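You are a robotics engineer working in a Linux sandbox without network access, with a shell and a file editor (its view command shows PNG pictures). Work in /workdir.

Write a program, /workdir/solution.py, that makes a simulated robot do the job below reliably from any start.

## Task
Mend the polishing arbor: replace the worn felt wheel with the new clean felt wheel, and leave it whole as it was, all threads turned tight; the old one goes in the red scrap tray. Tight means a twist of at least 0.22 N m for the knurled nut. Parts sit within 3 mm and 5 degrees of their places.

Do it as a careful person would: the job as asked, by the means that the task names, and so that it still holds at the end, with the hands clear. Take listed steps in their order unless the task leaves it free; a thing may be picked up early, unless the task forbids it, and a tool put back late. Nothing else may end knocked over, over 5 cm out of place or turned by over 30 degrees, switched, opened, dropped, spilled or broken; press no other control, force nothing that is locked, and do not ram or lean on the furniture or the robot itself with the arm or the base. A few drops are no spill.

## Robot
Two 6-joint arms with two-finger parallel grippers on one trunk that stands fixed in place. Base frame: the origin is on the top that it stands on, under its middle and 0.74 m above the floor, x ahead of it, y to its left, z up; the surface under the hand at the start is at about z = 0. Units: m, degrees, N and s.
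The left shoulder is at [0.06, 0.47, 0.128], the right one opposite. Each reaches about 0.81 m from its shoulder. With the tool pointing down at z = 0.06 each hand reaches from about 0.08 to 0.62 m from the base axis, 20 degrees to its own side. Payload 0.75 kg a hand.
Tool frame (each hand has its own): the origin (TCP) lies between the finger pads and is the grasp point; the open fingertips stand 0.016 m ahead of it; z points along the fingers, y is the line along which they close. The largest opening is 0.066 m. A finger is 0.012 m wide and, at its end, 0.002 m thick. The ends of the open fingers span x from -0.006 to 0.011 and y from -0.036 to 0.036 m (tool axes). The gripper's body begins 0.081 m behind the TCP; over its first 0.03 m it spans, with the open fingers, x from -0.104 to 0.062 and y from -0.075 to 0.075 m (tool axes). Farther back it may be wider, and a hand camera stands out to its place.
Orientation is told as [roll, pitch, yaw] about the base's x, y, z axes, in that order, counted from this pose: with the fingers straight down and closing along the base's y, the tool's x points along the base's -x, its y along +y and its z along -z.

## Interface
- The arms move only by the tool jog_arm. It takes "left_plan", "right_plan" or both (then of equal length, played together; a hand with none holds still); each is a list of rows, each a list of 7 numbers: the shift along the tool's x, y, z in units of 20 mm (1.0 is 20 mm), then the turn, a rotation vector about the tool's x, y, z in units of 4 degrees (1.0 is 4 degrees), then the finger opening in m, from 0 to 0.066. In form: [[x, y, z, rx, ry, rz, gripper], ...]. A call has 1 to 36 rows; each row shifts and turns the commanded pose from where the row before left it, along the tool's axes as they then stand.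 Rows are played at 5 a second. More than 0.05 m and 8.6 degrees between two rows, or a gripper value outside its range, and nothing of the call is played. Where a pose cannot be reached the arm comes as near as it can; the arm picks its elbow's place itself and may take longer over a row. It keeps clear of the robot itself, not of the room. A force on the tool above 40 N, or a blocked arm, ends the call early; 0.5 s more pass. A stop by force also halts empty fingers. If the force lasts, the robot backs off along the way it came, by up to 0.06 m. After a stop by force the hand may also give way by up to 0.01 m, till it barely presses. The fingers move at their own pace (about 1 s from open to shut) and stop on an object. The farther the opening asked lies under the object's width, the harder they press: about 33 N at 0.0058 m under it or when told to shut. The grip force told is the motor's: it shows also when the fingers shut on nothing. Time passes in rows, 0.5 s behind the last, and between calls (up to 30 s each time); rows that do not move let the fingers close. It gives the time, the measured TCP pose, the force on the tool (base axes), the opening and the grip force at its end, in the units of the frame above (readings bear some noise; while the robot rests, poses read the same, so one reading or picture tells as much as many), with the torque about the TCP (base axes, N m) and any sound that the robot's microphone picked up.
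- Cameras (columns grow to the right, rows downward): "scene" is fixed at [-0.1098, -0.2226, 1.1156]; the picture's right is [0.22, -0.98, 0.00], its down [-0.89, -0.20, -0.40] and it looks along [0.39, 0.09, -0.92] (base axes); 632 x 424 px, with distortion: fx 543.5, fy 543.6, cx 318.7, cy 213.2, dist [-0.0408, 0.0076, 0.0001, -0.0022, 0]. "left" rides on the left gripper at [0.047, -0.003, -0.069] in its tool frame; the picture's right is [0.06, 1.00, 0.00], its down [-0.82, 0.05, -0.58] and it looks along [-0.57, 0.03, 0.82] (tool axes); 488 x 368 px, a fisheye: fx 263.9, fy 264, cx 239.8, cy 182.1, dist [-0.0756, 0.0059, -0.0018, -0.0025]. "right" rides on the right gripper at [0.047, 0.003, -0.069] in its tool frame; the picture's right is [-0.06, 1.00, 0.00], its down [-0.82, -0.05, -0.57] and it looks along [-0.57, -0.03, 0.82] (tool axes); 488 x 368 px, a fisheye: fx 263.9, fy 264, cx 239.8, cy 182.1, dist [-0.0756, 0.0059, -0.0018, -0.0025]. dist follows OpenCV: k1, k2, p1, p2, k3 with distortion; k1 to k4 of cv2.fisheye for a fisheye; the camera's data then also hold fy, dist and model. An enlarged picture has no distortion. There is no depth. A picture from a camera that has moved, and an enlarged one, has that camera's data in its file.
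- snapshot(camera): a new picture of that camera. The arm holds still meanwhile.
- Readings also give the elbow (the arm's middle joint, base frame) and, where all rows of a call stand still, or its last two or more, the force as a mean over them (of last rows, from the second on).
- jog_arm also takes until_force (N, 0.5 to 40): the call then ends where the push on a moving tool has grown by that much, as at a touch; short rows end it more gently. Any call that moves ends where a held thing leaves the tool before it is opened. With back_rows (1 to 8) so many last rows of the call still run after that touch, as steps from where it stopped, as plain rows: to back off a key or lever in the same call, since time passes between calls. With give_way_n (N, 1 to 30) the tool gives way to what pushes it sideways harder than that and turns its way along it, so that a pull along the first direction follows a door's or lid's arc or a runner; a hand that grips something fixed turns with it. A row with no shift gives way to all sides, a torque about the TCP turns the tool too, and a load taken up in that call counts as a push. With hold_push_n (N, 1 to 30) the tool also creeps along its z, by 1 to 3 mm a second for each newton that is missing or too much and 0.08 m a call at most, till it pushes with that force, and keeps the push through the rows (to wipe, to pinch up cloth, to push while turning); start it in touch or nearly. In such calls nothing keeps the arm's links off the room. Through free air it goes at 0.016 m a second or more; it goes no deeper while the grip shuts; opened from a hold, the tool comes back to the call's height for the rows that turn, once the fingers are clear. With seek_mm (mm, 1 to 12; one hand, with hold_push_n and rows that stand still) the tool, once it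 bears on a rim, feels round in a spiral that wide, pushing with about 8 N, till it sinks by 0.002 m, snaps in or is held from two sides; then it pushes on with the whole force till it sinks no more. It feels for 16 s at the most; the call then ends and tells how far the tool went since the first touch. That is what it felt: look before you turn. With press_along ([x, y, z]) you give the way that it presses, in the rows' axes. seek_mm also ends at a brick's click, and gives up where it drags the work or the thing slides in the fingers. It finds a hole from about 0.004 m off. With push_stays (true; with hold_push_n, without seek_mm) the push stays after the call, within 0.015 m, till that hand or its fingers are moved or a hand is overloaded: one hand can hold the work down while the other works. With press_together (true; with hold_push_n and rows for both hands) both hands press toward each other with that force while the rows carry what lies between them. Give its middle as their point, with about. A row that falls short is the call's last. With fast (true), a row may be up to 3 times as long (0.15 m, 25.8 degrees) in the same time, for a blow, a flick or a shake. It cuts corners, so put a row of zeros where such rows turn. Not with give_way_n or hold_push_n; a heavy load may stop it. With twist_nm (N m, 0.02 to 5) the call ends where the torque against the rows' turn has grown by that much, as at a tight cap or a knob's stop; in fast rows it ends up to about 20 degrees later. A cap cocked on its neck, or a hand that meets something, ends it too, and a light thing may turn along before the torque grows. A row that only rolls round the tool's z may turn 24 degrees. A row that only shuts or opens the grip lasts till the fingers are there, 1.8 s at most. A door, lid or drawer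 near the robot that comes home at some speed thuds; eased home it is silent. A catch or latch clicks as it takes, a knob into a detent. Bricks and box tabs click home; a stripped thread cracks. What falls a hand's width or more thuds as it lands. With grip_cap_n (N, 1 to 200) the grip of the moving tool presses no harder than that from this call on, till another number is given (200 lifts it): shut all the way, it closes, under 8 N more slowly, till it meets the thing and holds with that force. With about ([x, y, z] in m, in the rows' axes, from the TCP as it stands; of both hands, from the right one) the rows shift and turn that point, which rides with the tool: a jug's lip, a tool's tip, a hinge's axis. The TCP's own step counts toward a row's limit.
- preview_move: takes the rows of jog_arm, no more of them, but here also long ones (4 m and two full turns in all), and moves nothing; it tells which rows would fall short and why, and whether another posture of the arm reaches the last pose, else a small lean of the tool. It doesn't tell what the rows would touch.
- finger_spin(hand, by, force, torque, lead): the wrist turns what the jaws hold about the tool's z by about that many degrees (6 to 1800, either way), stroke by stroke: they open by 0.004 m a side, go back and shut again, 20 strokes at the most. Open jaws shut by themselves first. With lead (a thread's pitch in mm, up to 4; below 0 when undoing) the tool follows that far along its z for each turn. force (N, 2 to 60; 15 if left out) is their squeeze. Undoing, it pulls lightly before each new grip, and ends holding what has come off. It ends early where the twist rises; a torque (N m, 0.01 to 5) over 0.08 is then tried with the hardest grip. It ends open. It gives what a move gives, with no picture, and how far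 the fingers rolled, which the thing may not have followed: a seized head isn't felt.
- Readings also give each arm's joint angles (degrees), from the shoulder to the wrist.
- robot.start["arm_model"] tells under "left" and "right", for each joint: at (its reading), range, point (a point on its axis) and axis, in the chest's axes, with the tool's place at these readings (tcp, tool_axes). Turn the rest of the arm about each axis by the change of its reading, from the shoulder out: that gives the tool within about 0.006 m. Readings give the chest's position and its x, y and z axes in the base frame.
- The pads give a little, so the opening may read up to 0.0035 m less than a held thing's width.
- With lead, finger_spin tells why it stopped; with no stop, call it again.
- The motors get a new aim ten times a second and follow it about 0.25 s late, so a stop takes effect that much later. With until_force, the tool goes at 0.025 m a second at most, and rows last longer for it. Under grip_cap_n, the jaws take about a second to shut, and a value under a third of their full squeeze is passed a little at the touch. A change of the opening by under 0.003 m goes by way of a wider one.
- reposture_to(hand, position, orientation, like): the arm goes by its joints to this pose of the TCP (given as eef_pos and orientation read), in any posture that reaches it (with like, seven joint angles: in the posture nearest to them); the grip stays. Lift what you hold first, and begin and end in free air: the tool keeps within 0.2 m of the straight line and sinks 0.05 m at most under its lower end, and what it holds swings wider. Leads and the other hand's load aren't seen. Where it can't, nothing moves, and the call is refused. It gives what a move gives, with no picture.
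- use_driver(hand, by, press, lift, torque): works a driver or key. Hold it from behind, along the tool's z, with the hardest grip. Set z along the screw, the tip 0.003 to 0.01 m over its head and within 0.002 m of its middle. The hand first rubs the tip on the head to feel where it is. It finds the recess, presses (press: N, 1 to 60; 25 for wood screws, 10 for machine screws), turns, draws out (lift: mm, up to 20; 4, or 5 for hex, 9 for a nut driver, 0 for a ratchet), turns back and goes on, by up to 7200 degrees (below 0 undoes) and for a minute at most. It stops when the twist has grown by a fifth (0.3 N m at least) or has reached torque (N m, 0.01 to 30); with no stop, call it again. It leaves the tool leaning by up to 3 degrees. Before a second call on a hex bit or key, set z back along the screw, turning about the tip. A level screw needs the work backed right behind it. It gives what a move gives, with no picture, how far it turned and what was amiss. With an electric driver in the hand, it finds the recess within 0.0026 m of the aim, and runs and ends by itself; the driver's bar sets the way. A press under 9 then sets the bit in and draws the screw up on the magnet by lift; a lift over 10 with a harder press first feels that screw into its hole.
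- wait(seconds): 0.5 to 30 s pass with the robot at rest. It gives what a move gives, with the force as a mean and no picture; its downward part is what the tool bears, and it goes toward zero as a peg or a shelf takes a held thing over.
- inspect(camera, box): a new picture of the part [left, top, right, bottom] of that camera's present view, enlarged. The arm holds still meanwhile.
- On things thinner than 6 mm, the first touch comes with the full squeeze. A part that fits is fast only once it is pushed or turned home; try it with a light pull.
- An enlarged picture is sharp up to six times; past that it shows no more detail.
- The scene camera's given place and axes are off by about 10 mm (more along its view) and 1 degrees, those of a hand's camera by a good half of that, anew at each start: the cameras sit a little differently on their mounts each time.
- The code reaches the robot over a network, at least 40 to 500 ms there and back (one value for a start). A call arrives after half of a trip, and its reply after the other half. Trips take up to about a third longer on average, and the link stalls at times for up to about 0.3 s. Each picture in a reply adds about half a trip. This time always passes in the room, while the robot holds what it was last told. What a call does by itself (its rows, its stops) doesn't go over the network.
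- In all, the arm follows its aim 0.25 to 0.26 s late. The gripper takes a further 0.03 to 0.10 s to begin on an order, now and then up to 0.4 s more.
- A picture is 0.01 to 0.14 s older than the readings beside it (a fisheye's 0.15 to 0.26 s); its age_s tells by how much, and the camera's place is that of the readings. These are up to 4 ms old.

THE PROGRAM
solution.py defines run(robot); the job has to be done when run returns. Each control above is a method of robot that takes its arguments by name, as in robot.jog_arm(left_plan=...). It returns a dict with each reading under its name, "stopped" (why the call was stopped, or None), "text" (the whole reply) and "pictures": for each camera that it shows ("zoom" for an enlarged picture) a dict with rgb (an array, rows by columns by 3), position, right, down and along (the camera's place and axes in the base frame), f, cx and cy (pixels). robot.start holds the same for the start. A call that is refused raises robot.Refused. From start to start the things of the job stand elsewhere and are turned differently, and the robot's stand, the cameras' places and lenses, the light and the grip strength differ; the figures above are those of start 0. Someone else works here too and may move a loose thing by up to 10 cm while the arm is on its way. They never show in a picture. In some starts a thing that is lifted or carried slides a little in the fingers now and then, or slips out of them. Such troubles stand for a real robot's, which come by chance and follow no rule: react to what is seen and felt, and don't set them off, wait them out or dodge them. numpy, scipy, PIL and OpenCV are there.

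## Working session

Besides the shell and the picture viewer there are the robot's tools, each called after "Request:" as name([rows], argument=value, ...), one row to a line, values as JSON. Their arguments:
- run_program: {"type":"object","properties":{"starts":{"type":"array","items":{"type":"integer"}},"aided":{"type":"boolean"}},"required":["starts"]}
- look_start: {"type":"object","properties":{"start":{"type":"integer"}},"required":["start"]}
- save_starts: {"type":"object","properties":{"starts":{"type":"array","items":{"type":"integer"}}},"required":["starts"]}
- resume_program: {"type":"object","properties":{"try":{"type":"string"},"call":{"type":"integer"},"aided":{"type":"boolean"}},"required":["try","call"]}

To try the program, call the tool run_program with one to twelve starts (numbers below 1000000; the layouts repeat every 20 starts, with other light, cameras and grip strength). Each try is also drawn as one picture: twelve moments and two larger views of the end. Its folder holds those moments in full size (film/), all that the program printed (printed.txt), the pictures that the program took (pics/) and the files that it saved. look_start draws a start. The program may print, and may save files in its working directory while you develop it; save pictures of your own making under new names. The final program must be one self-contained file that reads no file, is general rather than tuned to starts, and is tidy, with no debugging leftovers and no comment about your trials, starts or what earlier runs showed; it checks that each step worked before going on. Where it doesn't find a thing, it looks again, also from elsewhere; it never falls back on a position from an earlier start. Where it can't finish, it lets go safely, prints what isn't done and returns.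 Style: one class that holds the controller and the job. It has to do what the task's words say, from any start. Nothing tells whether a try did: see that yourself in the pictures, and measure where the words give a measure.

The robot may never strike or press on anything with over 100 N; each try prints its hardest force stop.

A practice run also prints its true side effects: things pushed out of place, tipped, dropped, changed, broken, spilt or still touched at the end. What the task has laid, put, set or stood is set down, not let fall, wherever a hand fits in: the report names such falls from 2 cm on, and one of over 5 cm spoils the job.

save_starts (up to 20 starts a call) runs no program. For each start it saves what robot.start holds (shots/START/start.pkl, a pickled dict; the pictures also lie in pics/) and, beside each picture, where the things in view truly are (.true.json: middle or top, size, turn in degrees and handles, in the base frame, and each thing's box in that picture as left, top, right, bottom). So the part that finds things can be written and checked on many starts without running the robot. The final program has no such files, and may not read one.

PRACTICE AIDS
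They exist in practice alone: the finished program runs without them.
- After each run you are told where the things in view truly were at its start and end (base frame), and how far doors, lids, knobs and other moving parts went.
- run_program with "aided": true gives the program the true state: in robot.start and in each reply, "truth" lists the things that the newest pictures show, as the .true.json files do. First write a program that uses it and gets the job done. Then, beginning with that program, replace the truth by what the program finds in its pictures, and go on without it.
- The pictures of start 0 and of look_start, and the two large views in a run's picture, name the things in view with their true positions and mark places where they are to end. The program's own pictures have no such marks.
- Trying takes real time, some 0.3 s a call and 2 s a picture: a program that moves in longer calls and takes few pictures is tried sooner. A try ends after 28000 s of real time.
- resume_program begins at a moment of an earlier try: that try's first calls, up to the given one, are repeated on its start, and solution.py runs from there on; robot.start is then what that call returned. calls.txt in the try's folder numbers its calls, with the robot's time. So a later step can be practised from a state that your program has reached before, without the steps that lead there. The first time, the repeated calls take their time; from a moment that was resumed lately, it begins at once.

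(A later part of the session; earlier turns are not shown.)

Request:
run_program(starts=[0,4,5,7,8,11,12,13,14,15,16,18], aided=true)

```text
start 0: the program ran to its end; ended at 356 s after 207 calls; force stops 0; side effects: none; picture: runs/040_start0/film.png
truly, at the start (base frame, m): clean felt wheel middle [0.128, 0.16, 0.022], turned -9.0 degrees; knurled nut middle [0.305, 0.12, 0.126], turned -90.0 degrees; worn felt wheel middle [0.305, 0.12, 0.095], turned -90.0 degrees; felt scrap top [0.31, -0.11, 0.004], turned -93.0 degrees; leaflet middle [0.537, 0.221, 0.133], turned -86.0 degrees
truly, at the end (base frame, m): clean felt wheel middle [0.128, 0.16, 0.022], turned -9.0 degrees; knurled nut middle [0.081, 0.361, 0.009], turned -145.0 degrees; worn felt wheel middle [0.305, 0.12, 0.095], turned -90.0 degrees; felt scrap top [0.31, -0.11, 0.004], turned -93.0 degrees; leaflet middle [0.537, 0.221, 0.133], turned -86.0 degrees; red scrap tray middle [0.31, -0.11, 0.015], turned -93.0 degrees
INJECT nut at [ -2.  17. 190.] tilt 25
Setback: dropped on purpose.
Setback: the nut has to be taken another way.
Setback: the nut has to be taken another way.
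Stopped: the nut is nowhere to be seen. Not done: take off the nut; put the worn wheel in the tray; mount the clean wheel; put on the nut and tighten it.

start 4: the program ran to its end; ended at 2013 s after 1317 calls; force stops 0; side effects: none; picture: runs/040_start4/film.png
truly, at the start (base frame, m): clean felt wheel middle [0.318, 0.204, 0.022], turned -82.0 degrees; knurled nut middle [0.305, 0.02, 0.126], turned -90.0 degrees; worn felt wheel middle [0.305, 0.02, 0.095], turned -90.0 degrees; felt scrap top [0.31, -0.21, 0.004], turned -93.0 degrees; red scrap tray middle [0.31, -0.21, 0.015], turned -93.0 degrees; leaflet middle [0.567, 0.08, 0.133], turned -91.0 degrees
truly, at the end (base frame, m): clean felt wheel middle [0.33, 0.294, 0.022], turned -62.0 degrees; knurled nut middle [0.147, 0.118, 0.009], turned 17.0 degrees; worn felt wheel middle [0.313, -0.205, 0.026], turned -105.0 degrees; felt scrap top [0.312, -0.208, 0.004], turned -93.0 degrees; red scrap tray middle [0.312, -0.208, 0.015], turned -93.0 degrees; leaflet middle [0.567, 0.08, 0.133], turned -91.0 degrees
INJECT nut at [-57.  45. 190.] tilt 25
Setback: dropped on purpose.
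Setback: the clean wheel does not go down on the flange.
Setback: the clean wheel does not go down on the flange.
Setback: the clean wheel does not go down on the flange.
Setback: the clean wheel does not go down on the flange.
Setback: the clean wheel does not go down on the flange.
Setback: the clean wheel does not go down on the flange.
Setback: the clean wheel does not go down on the flange.
Setback: the clean wheel does not go down on the flange.
Setback: the clean wheel does not go down on the flange.
Setback: the clean wheel does not go down on the flange.
Setback: the clean wheel does not go down on the flange.
Setback: the clean wheel does not go down on the flange.
Setback: the clean wheel does not go down on the flange.
Setback: the clean wheel does not go down on the flange.
Stopped: there were too many setbacks. Not done: mount the clean wheel; put on the nut and tighten it.

start 5: the program ran to its end; ended at 1125 s after 627 calls; force stops 0; side effects: felt nut was dropped, not set down; picture: runs/040_start5/film.png
truly, at the start (base frame, m): clean felt wheel middle [0.23, 0.154, 0.022], turned -129.0 degrees; knurled nut middle [0.205, -0.03, 0.126], turned -90.0 degrees; worn felt wheel middle [0.205, -0.03, 0.095], turned -90.0 degrees; felt scrap top [0.21, -0.26, 0.004], turned -93.0 degrees; leaflet middle [0.46, 0.096, 0.133], turned -80.0 degrees; red scrap tray middle [0.21, -0.26, 0.015], turned -93.0 degrees
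truly, at the end (base frame, m): clean felt wheel middle [0.205, -0.03, 0.095], turned -90.0 degrees; knurled nut middle [0.205, -0.03, 0.126], turned -115.0 degrees; worn felt wheel middle [0.223, -0.288, 0.026], turned -112.0 degrees; felt scrap top [0.222, -0.291, 0.004], turned -87.0 degrees; red scrap tray middle [0.222, -0.291, 0.015], turned -87.0 degrees; leaflet middle [0.46, 0.096, 0.133], turned -80.0 degrees
INJECT nut at [-10. -13. 190.] tilt 10
Setback: dropped on purpose.
INJECT nut at [ -97. -149.  190.] tilt 25
Setback: dropped on purpose.
Setback: the nut slipped out of the fingers.
INJECT nut at [-122. -148.  190.] tilt 10
Setback: dropped on purpose.
Setback: the nut slipped out of the fingers.
Setback: the nut slipped out of the fingers.
Done: the clean wheel is on, its nut is tight, and the worn wheel is in the tray.

start 7: the program ran to its end; ended at 782 s after 505 calls; force stops 0; side effects: felt nut was dropped, not set down; picture: runs/040_start7/film.png
truly, at the start (base frame, m): clean felt wheel middle [0.156, 0.314, 0.022], turned 44.0 degrees; knurled nut middle [0.255, 0.07, 0.126], turned -90.0 degrees; worn felt wheel middle [0.255, 0.07, 0.095], turned -90.0 degrees; felt scrap top [0.26, -0.16, 0.004], turned -93.0 degrees; leaflet middle [0.441, 0.186, 0.133], turned -94.0 degrees; red scrap tray middle [0.26, -0.16, 0.015], turned -93.0 degrees
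truly, at the end (base frame, m): clean felt wheel middle [0.255, 0.07, 0.095], turned 89.0 degrees; knurled nut middle [0.255, 0.07, 0.126], turned 136.0 degrees; worn felt wheel middle [0.261, -0.156, 0.026], turned -103.0 degrees; felt scrap top [0.261, -0.158, 0.004], turned -93.0 degrees; leaflet middle [0.441, 0.186, 0.133], turned -94.0 degrees; red scrap tray middle [0.261, -0.158, 0.015], turned -93.0 degrees
INJECT nut at [-39.  28. 190.] tilt 0
Setback: dropped on purpose.
INJECT nut at [-145.   54.  190.] tilt 10
Setback: dropped on purpose.
INJECT nut at [-158.   72.  190.] tilt 25
Setback: dropped on purpose.
Done: the clean wheel is on, its nut is tight, and the worn wheel is in the tray.

start 8: the program ran to its end; ended at 625 s after 407 calls; force stops 0; side effects: felt nut was dropped, not set down; picture: runs/040_start8/film.png
truly, at the start (base frame, m): clean felt wheel middle [0.356, 0.221, 0.022], turned -49.0 degrees; knurled nut middle [0.305, 0.02, 0.126], turned -90.0 degrees; worn felt wheel middle [0.305, 0.02, 0.095], turned -90.0 degrees; felt scrap top [0.31, -0.21, 0.004], turned -93.0 degrees; red scrap tray middle [0.31, -0.21, 0.015], turned -93.0 degrees; leaflet middle [0.599, 0.102, 0.133], turned -90.0 degrees
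truly, at the end (base frame, m): clean felt wheel middle [0.305, 0.02, 0.095], turned -90.0 degrees; knurled nut middle [0.305, 0.02, 0.126], turned 133.0 degrees; worn felt wheel middle [0.312, -0.209, 0.026], turned -108.0 degrees; felt scrap top [0.311, -0.208, 0.004], turned -93.0 degrees; red scrap tray middle [0.311, -0.208, 0.015], turned -93.0 degrees; leaflet middle [0.599, 0.102, 0.133], turned -90.0 degrees
INJECT nut at [-174.  136.  190.] tilt 25
Setback: dropped on purpose.
INJECT nut at [-165.   80.  190.] tilt 10
Setback: dropped on purpose.
INJECT nut at [-315.  185.  190.] tilt 10
Setback: dropped on purpose.
Done: the clean wheel is on, its nut is tight, and the worn wheel is in the tray.

start 11: the program ran to its end; ended at 1680 s after 1175 calls; force stops 0; side effects: felt nut was dropped, not set down; picture: runs/040_start11/film.png
truly, at the start (base frame, m): clean felt wheel middle [0.185, 0.279, 0.022], turned 170.0 degrees; knurled nut middle [0.205, 0.07, 0.126], turned -90.0 degrees; worn felt wheel middle [0.205, 0.07, 0.095], turned -90.0 degrees; felt scrap top [0.21, -0.16, 0.004], turned -93.0 degrees; red scrap tray middle [0.21, -0.16, 0.015], turned -93.0 degrees; leaflet middle [0.487, 0.118, 0.133], turned -93.0 degrees
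truly, at the end (base frame, m): clean felt wheel middle [0.185, 0.279, 0.022], turned 170.0 degrees; knurled nut middle [0.071, 0.19, 0.009], turned 42.0 degrees; worn felt wheel middle [0.205, 0.07, 0.095], turned -90.0 degrees; felt scrap top [0.21, -0.16, 0.004], turned -93.0 degrees; red scrap tray middle [0.21, -0.16, 0.015], turned -93.0 degrees; leaflet middle [0.499, 0.118, 0.133], turned -91.0 degrees
INJECT nut at [-75.  67. 190.] tilt 0
Setback: dropped on purpose.
INJECT nut at [-96.  50. 190.] tilt 0
Setback: dropped on purpose.
Setback: the nut has to be taken another way.
Setback: the hand could not be brought to the nut.
Setback: the fingers did not shut on the nut.
Setback: the nut has to be taken another way.
INJECT nut at [-133.  118.  190.] tilt 25
Setback: dropped on purpose.
Setback: the nut does not lie in the open.
Setback: the nut does not lie in the open.
Setback: the nut does not lie in the open.
Setback: the nut does not lie in the open.
Setback: the nut does not lie in the open.
Setback: the nut does not lie in the open.
Setback: the nut does not lie in the open.
Stopped: there were too many setbacks. Not done: take off the nut; put the worn wheel in the tray; mount the clean wheel; put on the nut and tighten it.

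start 12: the program ran to its end; ended at 891 s after 457 calls; force stops 0; side effects: felt nut was dropped, not set down; picture: runs/040_start12/film.png
truly, at the start (base frame, m): clean felt wheel middle [0.337, 0.184, 0.022], turned -48.0 degrees; knurled nut middle [0.305, 0.02, 0.126], turned -90.0 degrees; worn felt wheel middle [0.305, 0.02, 0.095], turned -90.0 degrees; felt scrap top [0.31, -0.21, 0.004], turned -93.0 degrees; red scrap tray middle [0.31, -0.21, 0.015], turned -93.0 degrees; leaflet middle [0.592, 0.074, 0.133], turned -88.0 degrees
truly, at the end (base frame, m): clean felt wheel middle [0.305, 0.02, 0.095], turned -91.0 degrees; knurled nut middle [0.305, 0.02, 0.126], turned 116.0 degrees; worn felt wheel middle [0.316, -0.21, 0.026], turned -107.0 degrees; felt scrap top [0.311, -0.208, 0.004], turned -93.0 degrees; red scrap tray middle [0.311, -0.208, 0.015], turned -93.0 degrees
INJECT nut at [-76.  70. 190.] tilt 10
Setback: dropped on purpose.
INJECT nut at [-16. 119. 190.] tilt 10
Setback: dropped on purpose.
INJECT nut at [-161.  151.  190.] tilt 10
Setback: dropped on purpose.
Done: the clean wheel is on, its nut is tight, and the worn wheel is in the tray.

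start 13: the program ran to its end; ended at 765 s after 470 calls; force stops 0; side effects: felt nut was dropped, not set down; picture: runs/040_start13/film.png
truly, at the start (base frame, m): clean felt wheel middle [0.309, 0.22, 0.022], turned -146.0 degrees; knurled nut middle [0.305, 0.07, 0.126], turned -90.0 degrees; worn felt wheel middle [0.305, 0.07, 0.095], turned -90.0 degrees; felt scrap top [0.31, -0.16, 0.004], turned -93.0 degrees; red scrap tray middle [0.31, -0.16, 0.015], turned -93.0 degrees; leaflet middle [0.554, 0.171, 0.133], turned -82.0 degrees
truly, at the end (base frame, m): clean felt wheel middle [0.305, 0.07, 0.095], turned 88.0 degrees; knurled nut middle [0.305, 0.07, 0.126], turned 161.0 degrees; worn felt wheel middle [0.311, -0.155, 0.026], turned -103.0 degrees; felt scrap top [0.311, -0.159, 0.004], turned -93.0 degrees; red scrap tray middle [0.311, -0.159, 0.015], turned -93.0 degrees; leaflet middle [0.554, 0.171, 0.133], turned -82.0 degrees
INJECT nut at [-182.  135.  190.] tilt 25
Setback: dropped on purpose.
INJECT nut at [-163.  153.  190.] tilt 0
Setback: dropped on purpose.
INJECT nut at [-173.  161.  190.] tilt 10
Setback: dropped on purpose.
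Done: the clean wheel is on, its nut is tight, and the worn wheel is in the tray.

start 14: the program ran to its end; ended at 730 s after 483 calls; force stops 0; side effects: felt nut was dropped, not set down; picture: runs/040_start14/film.png
truly, at the start (base frame, m): clean felt wheel middle [0.345, 0.169, 0.022], turned -164.0 degrees; knurled nut middle [0.305, 0.02, 0.126], turned -90.0 degrees; worn felt wheel middle [0.305, 0.02, 0.095], turned -90.0 degrees; felt scrap top [0.31, -0.21, 0.004], turned -93.0 degrees; red scrap tray middle [0.31, -0.21, 0.015], turned -93.0 degrees; leaflet middle [0.591, 0.0, 0.133], turned -94.0 degrees
truly, at the end (base frame, m): clean felt wheel middle [0.305, 0.02, 0.095], turned -90.0 degrees; knurled nut middle [0.305, 0.02, 0.126], turned -33.0 degrees; worn felt wheel middle [0.312, -0.207, 0.026], turned -106.0 degrees; felt scrap top [0.311, -0.208, 0.004], turned -93.0 degrees; red scrap tray middle [0.311, -0.208, 0.015], turned -93.0 degrees
INJECT nut at [-167.  160.  190.] tilt 0
Setback: dropped on purpose.
INJECT nut at [-81.  76. 190.] tilt 25
Setback: dropped on purpose.
Setback: the nut slipped out of the fingers.
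INJECT nut at [-93.  79. 190.] tilt 10
Setback: dropped on purpose.
Done: the clean wheel is on, its nut is tight, and the worn wheel is in the tray.

start 15: the program ran to its end; ended at 828 s after 450 calls; force stops 0; side effects: felt nut was dropped, not set down; picture: runs/040_start15/film.png
truly, at the start (base frame, m): clean felt wheel middle [0.106, 0.134, 0.022], turned -170.0 degrees; knurled nut middle [0.205, -0.03, 0.126], turned -90.0 degrees; worn felt wheel middle [0.205, -0.03, 0.095], turned -90.0 degrees; felt scrap top [0.21, -0.26, 0.004], turned -93.0 degrees; leaflet middle [0.482, 0.013, 0.133], turned -99.0 degrees; red scrap tray middle [0.21, -0.26, 0.015], turned -93.0 degrees
truly, at the end (base frame, m): clean felt wheel middle [0.205, -0.03, 0.095], turned -90.0 degrees; knurled nut middle [0.205, -0.03, 0.126], turned -20.0 degrees; worn felt wheel middle [0.211, -0.261, 0.026], turned -109.0 degrees; felt scrap top [0.21, -0.26, 0.004], turned -93.0 degrees; red scrap tray middle [0.21, -0.26, 0.015], turned -93.0 degrees
INJECT nut at [ -84. -101.  190.] tilt 25
Setback: dropped on purpose.
Setback: the nut has to be taken another way.
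INJECT nut at [-137. -147.  190.] tilt 0
Setback: dropped on purpose.
INJECT nut at [-209. -186.  190.] tilt 0
Setback: dropped on purpose.
Done: the clean wheel is on, its nut is tight, and the worn wheel is in the tray.

start 16: the program ran to its end; ended at 1483 s after 953 calls; force stops 0; side effects: felt nut was dropped, not set down; picture: runs/040_start16/film.png
truly, at the start (base frame, m): clean felt wheel middle [0.396, 0.079, 0.022], turned 167.0 degrees; knurled nut middle [0.305, -0.03, 0.126], turned -90.0 degrees; worn felt wheel middle [0.305, -0.03, 0.095], turned -90.0 degrees; felt scrap top [0.31, -0.26, 0.004], turned -93.0 degrees; red scrap tray middle [0.31, -0.26, 0.015], turned -93.0 degrees; leaflet middle [0.595, -0.131, 0.133], turned -93.0 degrees
truly, at the end (base frame, m): clean felt wheel middle [0.305, -0.03, 0.095], turned -91.0 degrees; knurled nut middle [0.305, -0.03, 0.126], turned 143.0 degrees; worn felt wheel middle [0.314, -0.257, 0.026], turned -110.0 degrees; felt scrap top [0.311, -0.259, 0.004], turned -93.0 degrees; red scrap tray middle [0.311, -0.259, 0.015], turned -93.0 degrees; leaflet middle [0.595, -0.131, 0.133], turned -93.0 degrees
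INJECT nut at [-100.  -97.  190.] tilt 25
Setback: dropped on purpose.
INJECT nut at [-62. -61. 190.] tilt 25
Setback: dropped on purpose.
INJECT nut at [-162.  -60.  190.] tilt 0
Setback: dropped on purpose.
Setback: the clean wheel does not go down on the flange.
Setback: the clean wheel does not go down on the flange.
Setback: the clean wheel does not go down on the flange.
Setback: the clean wheel slipped out of the fingers.
Setback: the nut is upside down.
Setback: the nut slipped out of the fingers.
Done: the clean wheel is on, its nut is tight, and the worn wheel is in the tray.

start 18: the program ran to its end; ended at 291 s after 221 calls; force stops 0; side effects: none; picture: runs/040_start18/film.png
truly, at the start (base frame, m): clean felt wheel middle [0.188, 0.249, 0.022], turned 4.0 degrees; knurled nut middle [0.255, 0.02, 0.126], turned -90.0 degrees; worn felt wheel middle [0.255, 0.02, 0.095], turned -90.0 degrees; felt scrap top [0.26, -0.21, 0.004], turned -93.0 degrees; red scrap tray middle [0.26, -0.21, 0.015], turned -93.0 degrees; leaflet middle [0.539, 0.118, 0.133], turned -83.0 degrees
truly, at the end (base frame, m): clean felt wheel middle [0.188, 0.249, 0.022], turned 4.0 degrees; knurled nut middle [0.25, 0.027, 0.132], turned 20.0 degrees; worn felt wheel middle [0.255, 0.02, 0.095], turned -90.0 degrees; felt scrap top [0.26, -0.21, 0.004], turned -93.0 degrees; red scrap tray middle [0.26, -0.21, 0.015], turned -93.0 degrees; leaflet middle [0.539, 0.118, 0.133], turned -83.0 degrees
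Setback: the nut slipped out of the fingers.
Setback: the hand's camera does not show the arbor.
Setback: the hand's camera does not show the arbor.
Setback: the hand's camera does not show the arbor.
Setback: the hand's camera does not show the arbor.
Setback: the hand's camera does not show the arbor.
Setback: the hand's camera does not show the arbor.
Setback: the hand's camera does not show the arbor.
Setback: the hand's camera does not show the arbor.
Setback: the hand's camera does not show the arbor.
Setback: the hand's camera does not show the arbor.
Setback: the hand's camera does not show the arbor.
Setback: the hand's camera does not show the arbor.
Setback: the hand's camera does not show the arbor.
Stopped: there were too many setbacks. Not done: take off the nut; put the worn wheel in the tray; mount the clean wheel; put on the nut and tighten it.
```

```bash
cd /workdir/runs; grep -e 'LOWER clean' -e 'HOLD.*clean' 040_start4/log.txt | cut -c1-170 | head -24; echo; grep -e 'LOWER clean' -e 'HOLD.*clean' -e Setback 040_start16/log.txt | cut -c1-170 | head -30; echo; grep -e 'LOWER clean' -e 'HOLD.*clean' 021_start4/log.txt | cut -c1-220
```

```text
HOLD True clean wheel mm   0.0   0.2  -0.0 deg   0.0  -0.2   0.1 pos [ 6.6 -0.2 48.9]
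HOLD True clean wheel mm   0.0   0.0   0.0 deg   0.0  -0.0   0.1 pos [ 6.6 -0.2 48.9]
LOWER clean wheel 58.5/2 57.1/3 54.2/2 51.2/2 49.8/1 48.9/3 45.4/3 43.2/8 42.9/7 42.2/8
HOLD True clean wheel mm   2.6   0.1  -0.5 deg  -0.4   4.0  -0.9 pos [ 9.3 -0.  48.3]
LOWER clean wheel 43.0/5 42.7/6 41.6/8 33.9/7 33.7/5 33.6/7
HOLD True clean wheel mm   4.8   0.2  -1.5 deg  -0.3   7.3  -0.3 pos [14.1  0.2 46.9]
HOLD True clean wheel mm  -0.4  -0.0   0.2 deg   0.2  -0.7   0.5 pos [13.7  0.1 47. ]
LOWER clean wheel 4.4/-1 3.4/1 2.6/3 1.0/9 0.6/14
HOLD True clean wheel mm   0.6   0.6   0.1 deg  -0.1   0.1   0.0 pos [ 7.6  0.2 48.5]
HOLD True clean wheel mm   0.0  -0.0  -0.0 deg   0.0   0.0   0.0 pos [ 7.7  0.1 48.5]
LOWER clean wheel 61.3/1 56.5/3 55.7/2 52.1/2 51.9/2 48.9/3 43.3/2 42.8/5 42.3/8
HOLD True clean wheel mm   1.9   0.1  -0.4 deg  -0.2   2.9  -0.7 pos [ 9.5  0.2 48.1]
LOWER clean wheel 43.8/2 42.9/4 42.9/5
HOLD True clean wheel mm   0.3   0.0  -0.1 deg   0.0   0.4   0.2 pos [ 9.8  0.2 48.1]
LOWER clean wheel 42.9/2 42.9/6 42.6/6
HOLD True clean wheel mm   1.0   0.0  -0.2 deg  -0.0   1.4  -0.1 pos [10.8  0.2 47.9]
LOWER clean wheel 44.4/2 42.9/4 42.4/6 41.8/7
HOLD True clean wheel mm   2.5   0.1  -0.8 deg  -0.1   3.8   0.0 pos [13.3  0.3 47.1]
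LOWER clean wheel 42.8/3 42.4/3 41.5/7 41.0/5 40.5/8
HOLD True clean wheel mm   5.0   0.1  -2.0 deg  -0.0   7.9   0.5 pos [18.3  0.4 45.1]
HOLD True clean wheel mm   0.0  -0.0   0.0 deg   0.1   0.1   0.2 pos [18.3  0.4 45.1]
LOWER clean wheel 6.9/-2 6.4/1 6.1/2
HOLD True clean wheel mm   0.5  -0.5   0.0 deg   0.2   0.0   0.1 pos [ 6.6 -0.2 48.7]
HOLD True clean wheel mm  -0.0  -0.0  -0.0 deg  -0.0  -0.0  -0.2 pos [ 6.6 -0.2 48.7]

Setback: dropped on purpose.
Setback: dropped on purpose.
Setback: dropped on purpose.
HOLD True clean wheel mm   0.1  -0.9  -0.1 deg  -0.1   0.0  -0.2 pos [15.8  0.2 47.9]
HOLD True clean wheel mm   0.1  -0.0   0.0 deg   0.2   0.1   0.2 pos [15.9  0.2 47.9]
LOWER clean wheel 58.6/-2 58.5/-1 55.7/2 53.4/2 50.1/2 46.5/3 45.8/2 42.2/8 42.0/7 41.3/12
HOLD True clean wheel mm   2.5   0.1  -1.1 deg  -0.2   3.8  -0.3 pos [18.4  0.2 46.8]
LOWER clean wheel 43.1/2 43.2/3 43.0/4
HOLD True clean wheel mm   0.6  -0.0  -0.3 deg  -0.1   0.9  -0.0 pos [19.   0.2 46.5]
LOWER clean wheel 43.7/1 42.2/0 42.0/12 41.8/11
HOLD True clean wheel mm   1.4   0.0  -0.8 deg   0.1   2.2   0.4 pos [20.4  0.3 45.7]
LOWER clean wheel 43.2/3 43.1/6 42.8/6
HOLD True clean wheel mm   1.1   0.0  -0.7 deg  -0.2   1.8  -0.2 pos [21.4  0.3 45.1]
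LOWER clean wheel 45.0/1 43.4/2 43.4/6 43.3/10
HOLD True clean wheel mm   0.2  -0.0  -0.1 deg   0.1   0.3   0.2 pos [21.6  0.3 45. ]
LOWER clean wheel 42.2/-1 41.7/9 41.7/11
HOLD True clean wheel mm   1.1   0.0  -0.7 deg  -0.1   1.8  -0.1 pos [22.7  0.3 44.3]
LOWER clean wheel 45.4/0 42.7/0 42.5/6 42.2/11
HOLD True clean wheel mm   1.6   0.0  -1.1 deg   0.4   2.8   0.7 pos [24.4  0.3 43.2]
LOWER clean wheel 46.4/-0 44.0/5 42.9/10 42.6/12 41.9/14
HOLD True clean wheel mm   2.5   0.0  -2.0 deg  -0.1   4.6  -0.1 pos [26.9  0.4 41.1]
LOWER clean wheel 46.6/-0 45.9/-0 45.1/6 40.8/3 37.8/3 37.4/6 36.3/10 35.9/12 36.1/13
HOLD True clean wheel mm   5.1  -0.0   0.3 deg  -0.7   6.7  -0.9 pos [32.   0.3 41.4]
Setback: the clean wheel does not go down on the flange.
HOLD True clean wheel mm  -0.9   0.0   0.9 deg  -0.7  -1.9  -0.5 pos [31.1  0.4 42.2]
LOWER clean wheel 14.8/3 11.3/4 7.3/4 3.6/3 2.6/5 1.9/9
HOLD True clean wheel mm   0.4   0.2  -0.3 deg   0.1  -0.1   0.1 pos [13.4 -0.1 47.9]
HOLD True clean wheel mm   0.2  -0.0   0.1 deg  -0.0   0.2  -0.1 pos [13.5 -0.1 48. ]
LOWER clean wheel 60.6/3 56.8/2 55.5/2 53.9/1 53.1/6 46.9/2 45.7/-2 44.2/4 42.4/5 41.9/10 32.9/9 32.8/1 32.8/10
HOLD True clean wheel mm   4.4   0.1  -2.0 deg  -0.6   7.0  -1.0 pos [18.  0. 46.]

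HOLD True clean wheel mm   0.5   0.5  -0.1 deg  -0.0   0.1  -0.1 pos [ 6.1 -0.1 48.9]
HOLD True clean wheel mm  -0.0   0.0  -0.0 deg   0.0  -0.0   0.1 pos [ 6.1 -0.1 48.9]
LOWER clean wheel 58.4/2 56.2/2 52.8/2 49.3/2 46.3/3 43.6/-1 41.2/2 40.9/8 35.5/3 33.6/2 29.3/2 27.7/3 25.2/3 22.1/3 19.2/4 16.5/4 13.7/3 10.1/4 7.9/4 4.9/4 1.4/4 -0.4/9 -0.5/14 -0.8/15
HOLD True clean wheel mm   0.4   0.1  -0.1 deg  -0.2   0.7  -0.7 pos [ 6.5 -0.1 48.8]
```

```bash
cd /workdir/runs; for d in 040_start4 021_start4; do echo $d; grep -v -e '^   fit' -e CREEP -e TRUTH $d/log.txt | sed -n '/STEP mount/,/LOWER/p' | cut -c1-150 | tail -7; done; sed -n '/STEP mount/,$p' 040_start4/../040_start4/calls.txt | head -3; sed -n '185,206p' 040_start4/calls.txt | cut -c1-250
```

```text
040_start4
#190 343s jog_ar l 11  [311.4 210.6 114.8] [1.0, -7.2, -52.5] F [0.4, -0.4, -8.1] M -0.02 g 0.0475 32.5 
HOLD True clean wheel mm   0.0   0.2  -0.0 deg   0.0  -0.2   0.1 pos [ 6.6 -0.2 48.9]
#193 348s jog_ar l 5  [301.4 220.7 186. ] [0.9, -6.6, -52.5] F [0.4, 0.0, -7.2] M -0.03 g 0.0475 33.3 
#194 351s jog_ar l 10  [300.5  30.7 197.5] [1.8, -7.1, -59.9] F [-6.2, 11.3, -7.4] M 0.02 g 0.0475 32.7 
HOLD True clean wheel mm   0.0   0.0   0.0 deg   0.0  -0.0   0.1 pos [ 6.6 -0.2 48.9]
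#197 356s jog_ar l 2  [303.3  25.  182.1] [1.8, -7.1, -60.0] F [-1.0, 3.1, -0.1] M -0.02 g 0.0475 33.2 
LOWER clean wheel 58.5/2 57.1/3 54.2/2 51.2/2 49.8/1 48.9/3 45.4/3 43.2/8 42.9/7 42.2/8
021_start4
#149 266s jog_ar l 11  [316.1 206.4 114.2] [1.5, -7.4, -52.8] F [-0.3, -1.0, -7.0] M -0.04 g 0.0473 32.9 
HOLD True clean wheel mm   0.5   0.5  -0.1 deg  -0.0   0.1  -0.1 pos [ 6.1 -0.1 48.9]
#151 270s jog_ar l 5  [314.9 207.8 185. ] [1.4, -7.1, -52.7] F [0.5, -0.7, -6.6] M -0.03 g 0.0473 33.0 
#152 272s jog_ar l 9  [304.8  19.6 194.9] [2.1, -7.5, -59.6] F [-6.9, 12.7, -7.6] M -0.05 g 0.0473 33.5 
HOLD True clean wheel mm  -0.0   0.0  -0.0 deg   0.0  -0.0   0.1 pos [ 6.1 -0.1 48.9]
#154 275s jog_ar l 2  [306.5  18.4 183.6] [1.8, -7.8, -60.1] F [6.1, -12.1, 2.8] M 0.03 g 0.0473 33.0 
LOWER clean wheel 58.4/2 56.2/2 52.8/2 49.3/2 46.3/3 43.6/-1 41.2/2 40.9/8 35.5/3 33.6/2 29.3/2 27.7/3 25.2/3 22.1/3 19.2/4 16.5/4 13.7/3 10.1/4 7.9/4
185 334.8 s jog_arm
186 335.9 s jog_arm
187 337.1 s jog_arm
188 338.2 s jog_arm
189 340.1 s jog_arm
190 343.3 s jog_arm
191 344.8 s wait
192 345.3 s inspect
193 348.4 s jog_arm
194 351.3 s jog_arm
195 352.7 s wait
196 353.1 s inspect
197 355.5 s jog_arm
198 356.7 s jog_arm
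199 357.9 s jog_arm
200 359.0 s jog_arm
201 360.2 s jog_arm
202 361.3 s jog_arm
203 362.5 s jog_arm
204 363.6 s jog_arm
205 364.8 s jog_arm
206 365.9 s jog_arm
```

```bash
cd /workdir/runs; grep -H 'out of reach' 0[234]*/log.txt | cut -c1-620 | sed 's/\[[^]]*\] \[[^]]*\] F.* g [0-9.]* [0-9.]*//' | awk -F: '{c[$1]++; if(c[$1]<=1) print}' | head -20; grep -c 'out of reach' 0[234]*/log.txt | grep -v ':0'
```

```text
039_start11/log.txt:#184 321s jog_ar l 20   left hand out of reach, approached as far as the arm can: row 4 (row 4: joint 6 at its end (1 is at the shoulder); short by 0.011 m and 3.0 degrees)
039_start3/log.txt:#181 294s jog_ar r 7   right hand out of reach, approached as far as the arm can: row 4 (row 4: the arm would meet the robot's body; short by 0.006 m and 0.0 degrees)
039_start4/log.txt:#95 189s jog_ar l 5   left hand out of reach, approached as far as the arm can: row 2 (row 2: joint 5 at its end (1 is at the shoulder); short by 0.012 m and 0.0 degrees)
039_start8/log.txt:Stopped: the work is out of reach. Not done: put on the nut and tighten it.
040_start16/log.txt:#386 605s jog_ar l 5   left hand out of reach, approached as far as the arm can: row 2 (row 2: the arm can't take that pose from this posture; short by 0.006 m and 0.0 degrees)
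040_start4/log.txt:#114 212s jog_ar l 5   left hand out of reach, approached as far as the arm can: row 2 (row 2: joint 5 at its end (1 is at the shoulder); short by 0.007 m and 0.0 degrees)
039_start11/log.txt:1
039_start3/log.txt:1
039_start4/log.txt:1
039_start8/log.txt:1
040_start16/log.txt:1
040_start4/log.txt:1
```

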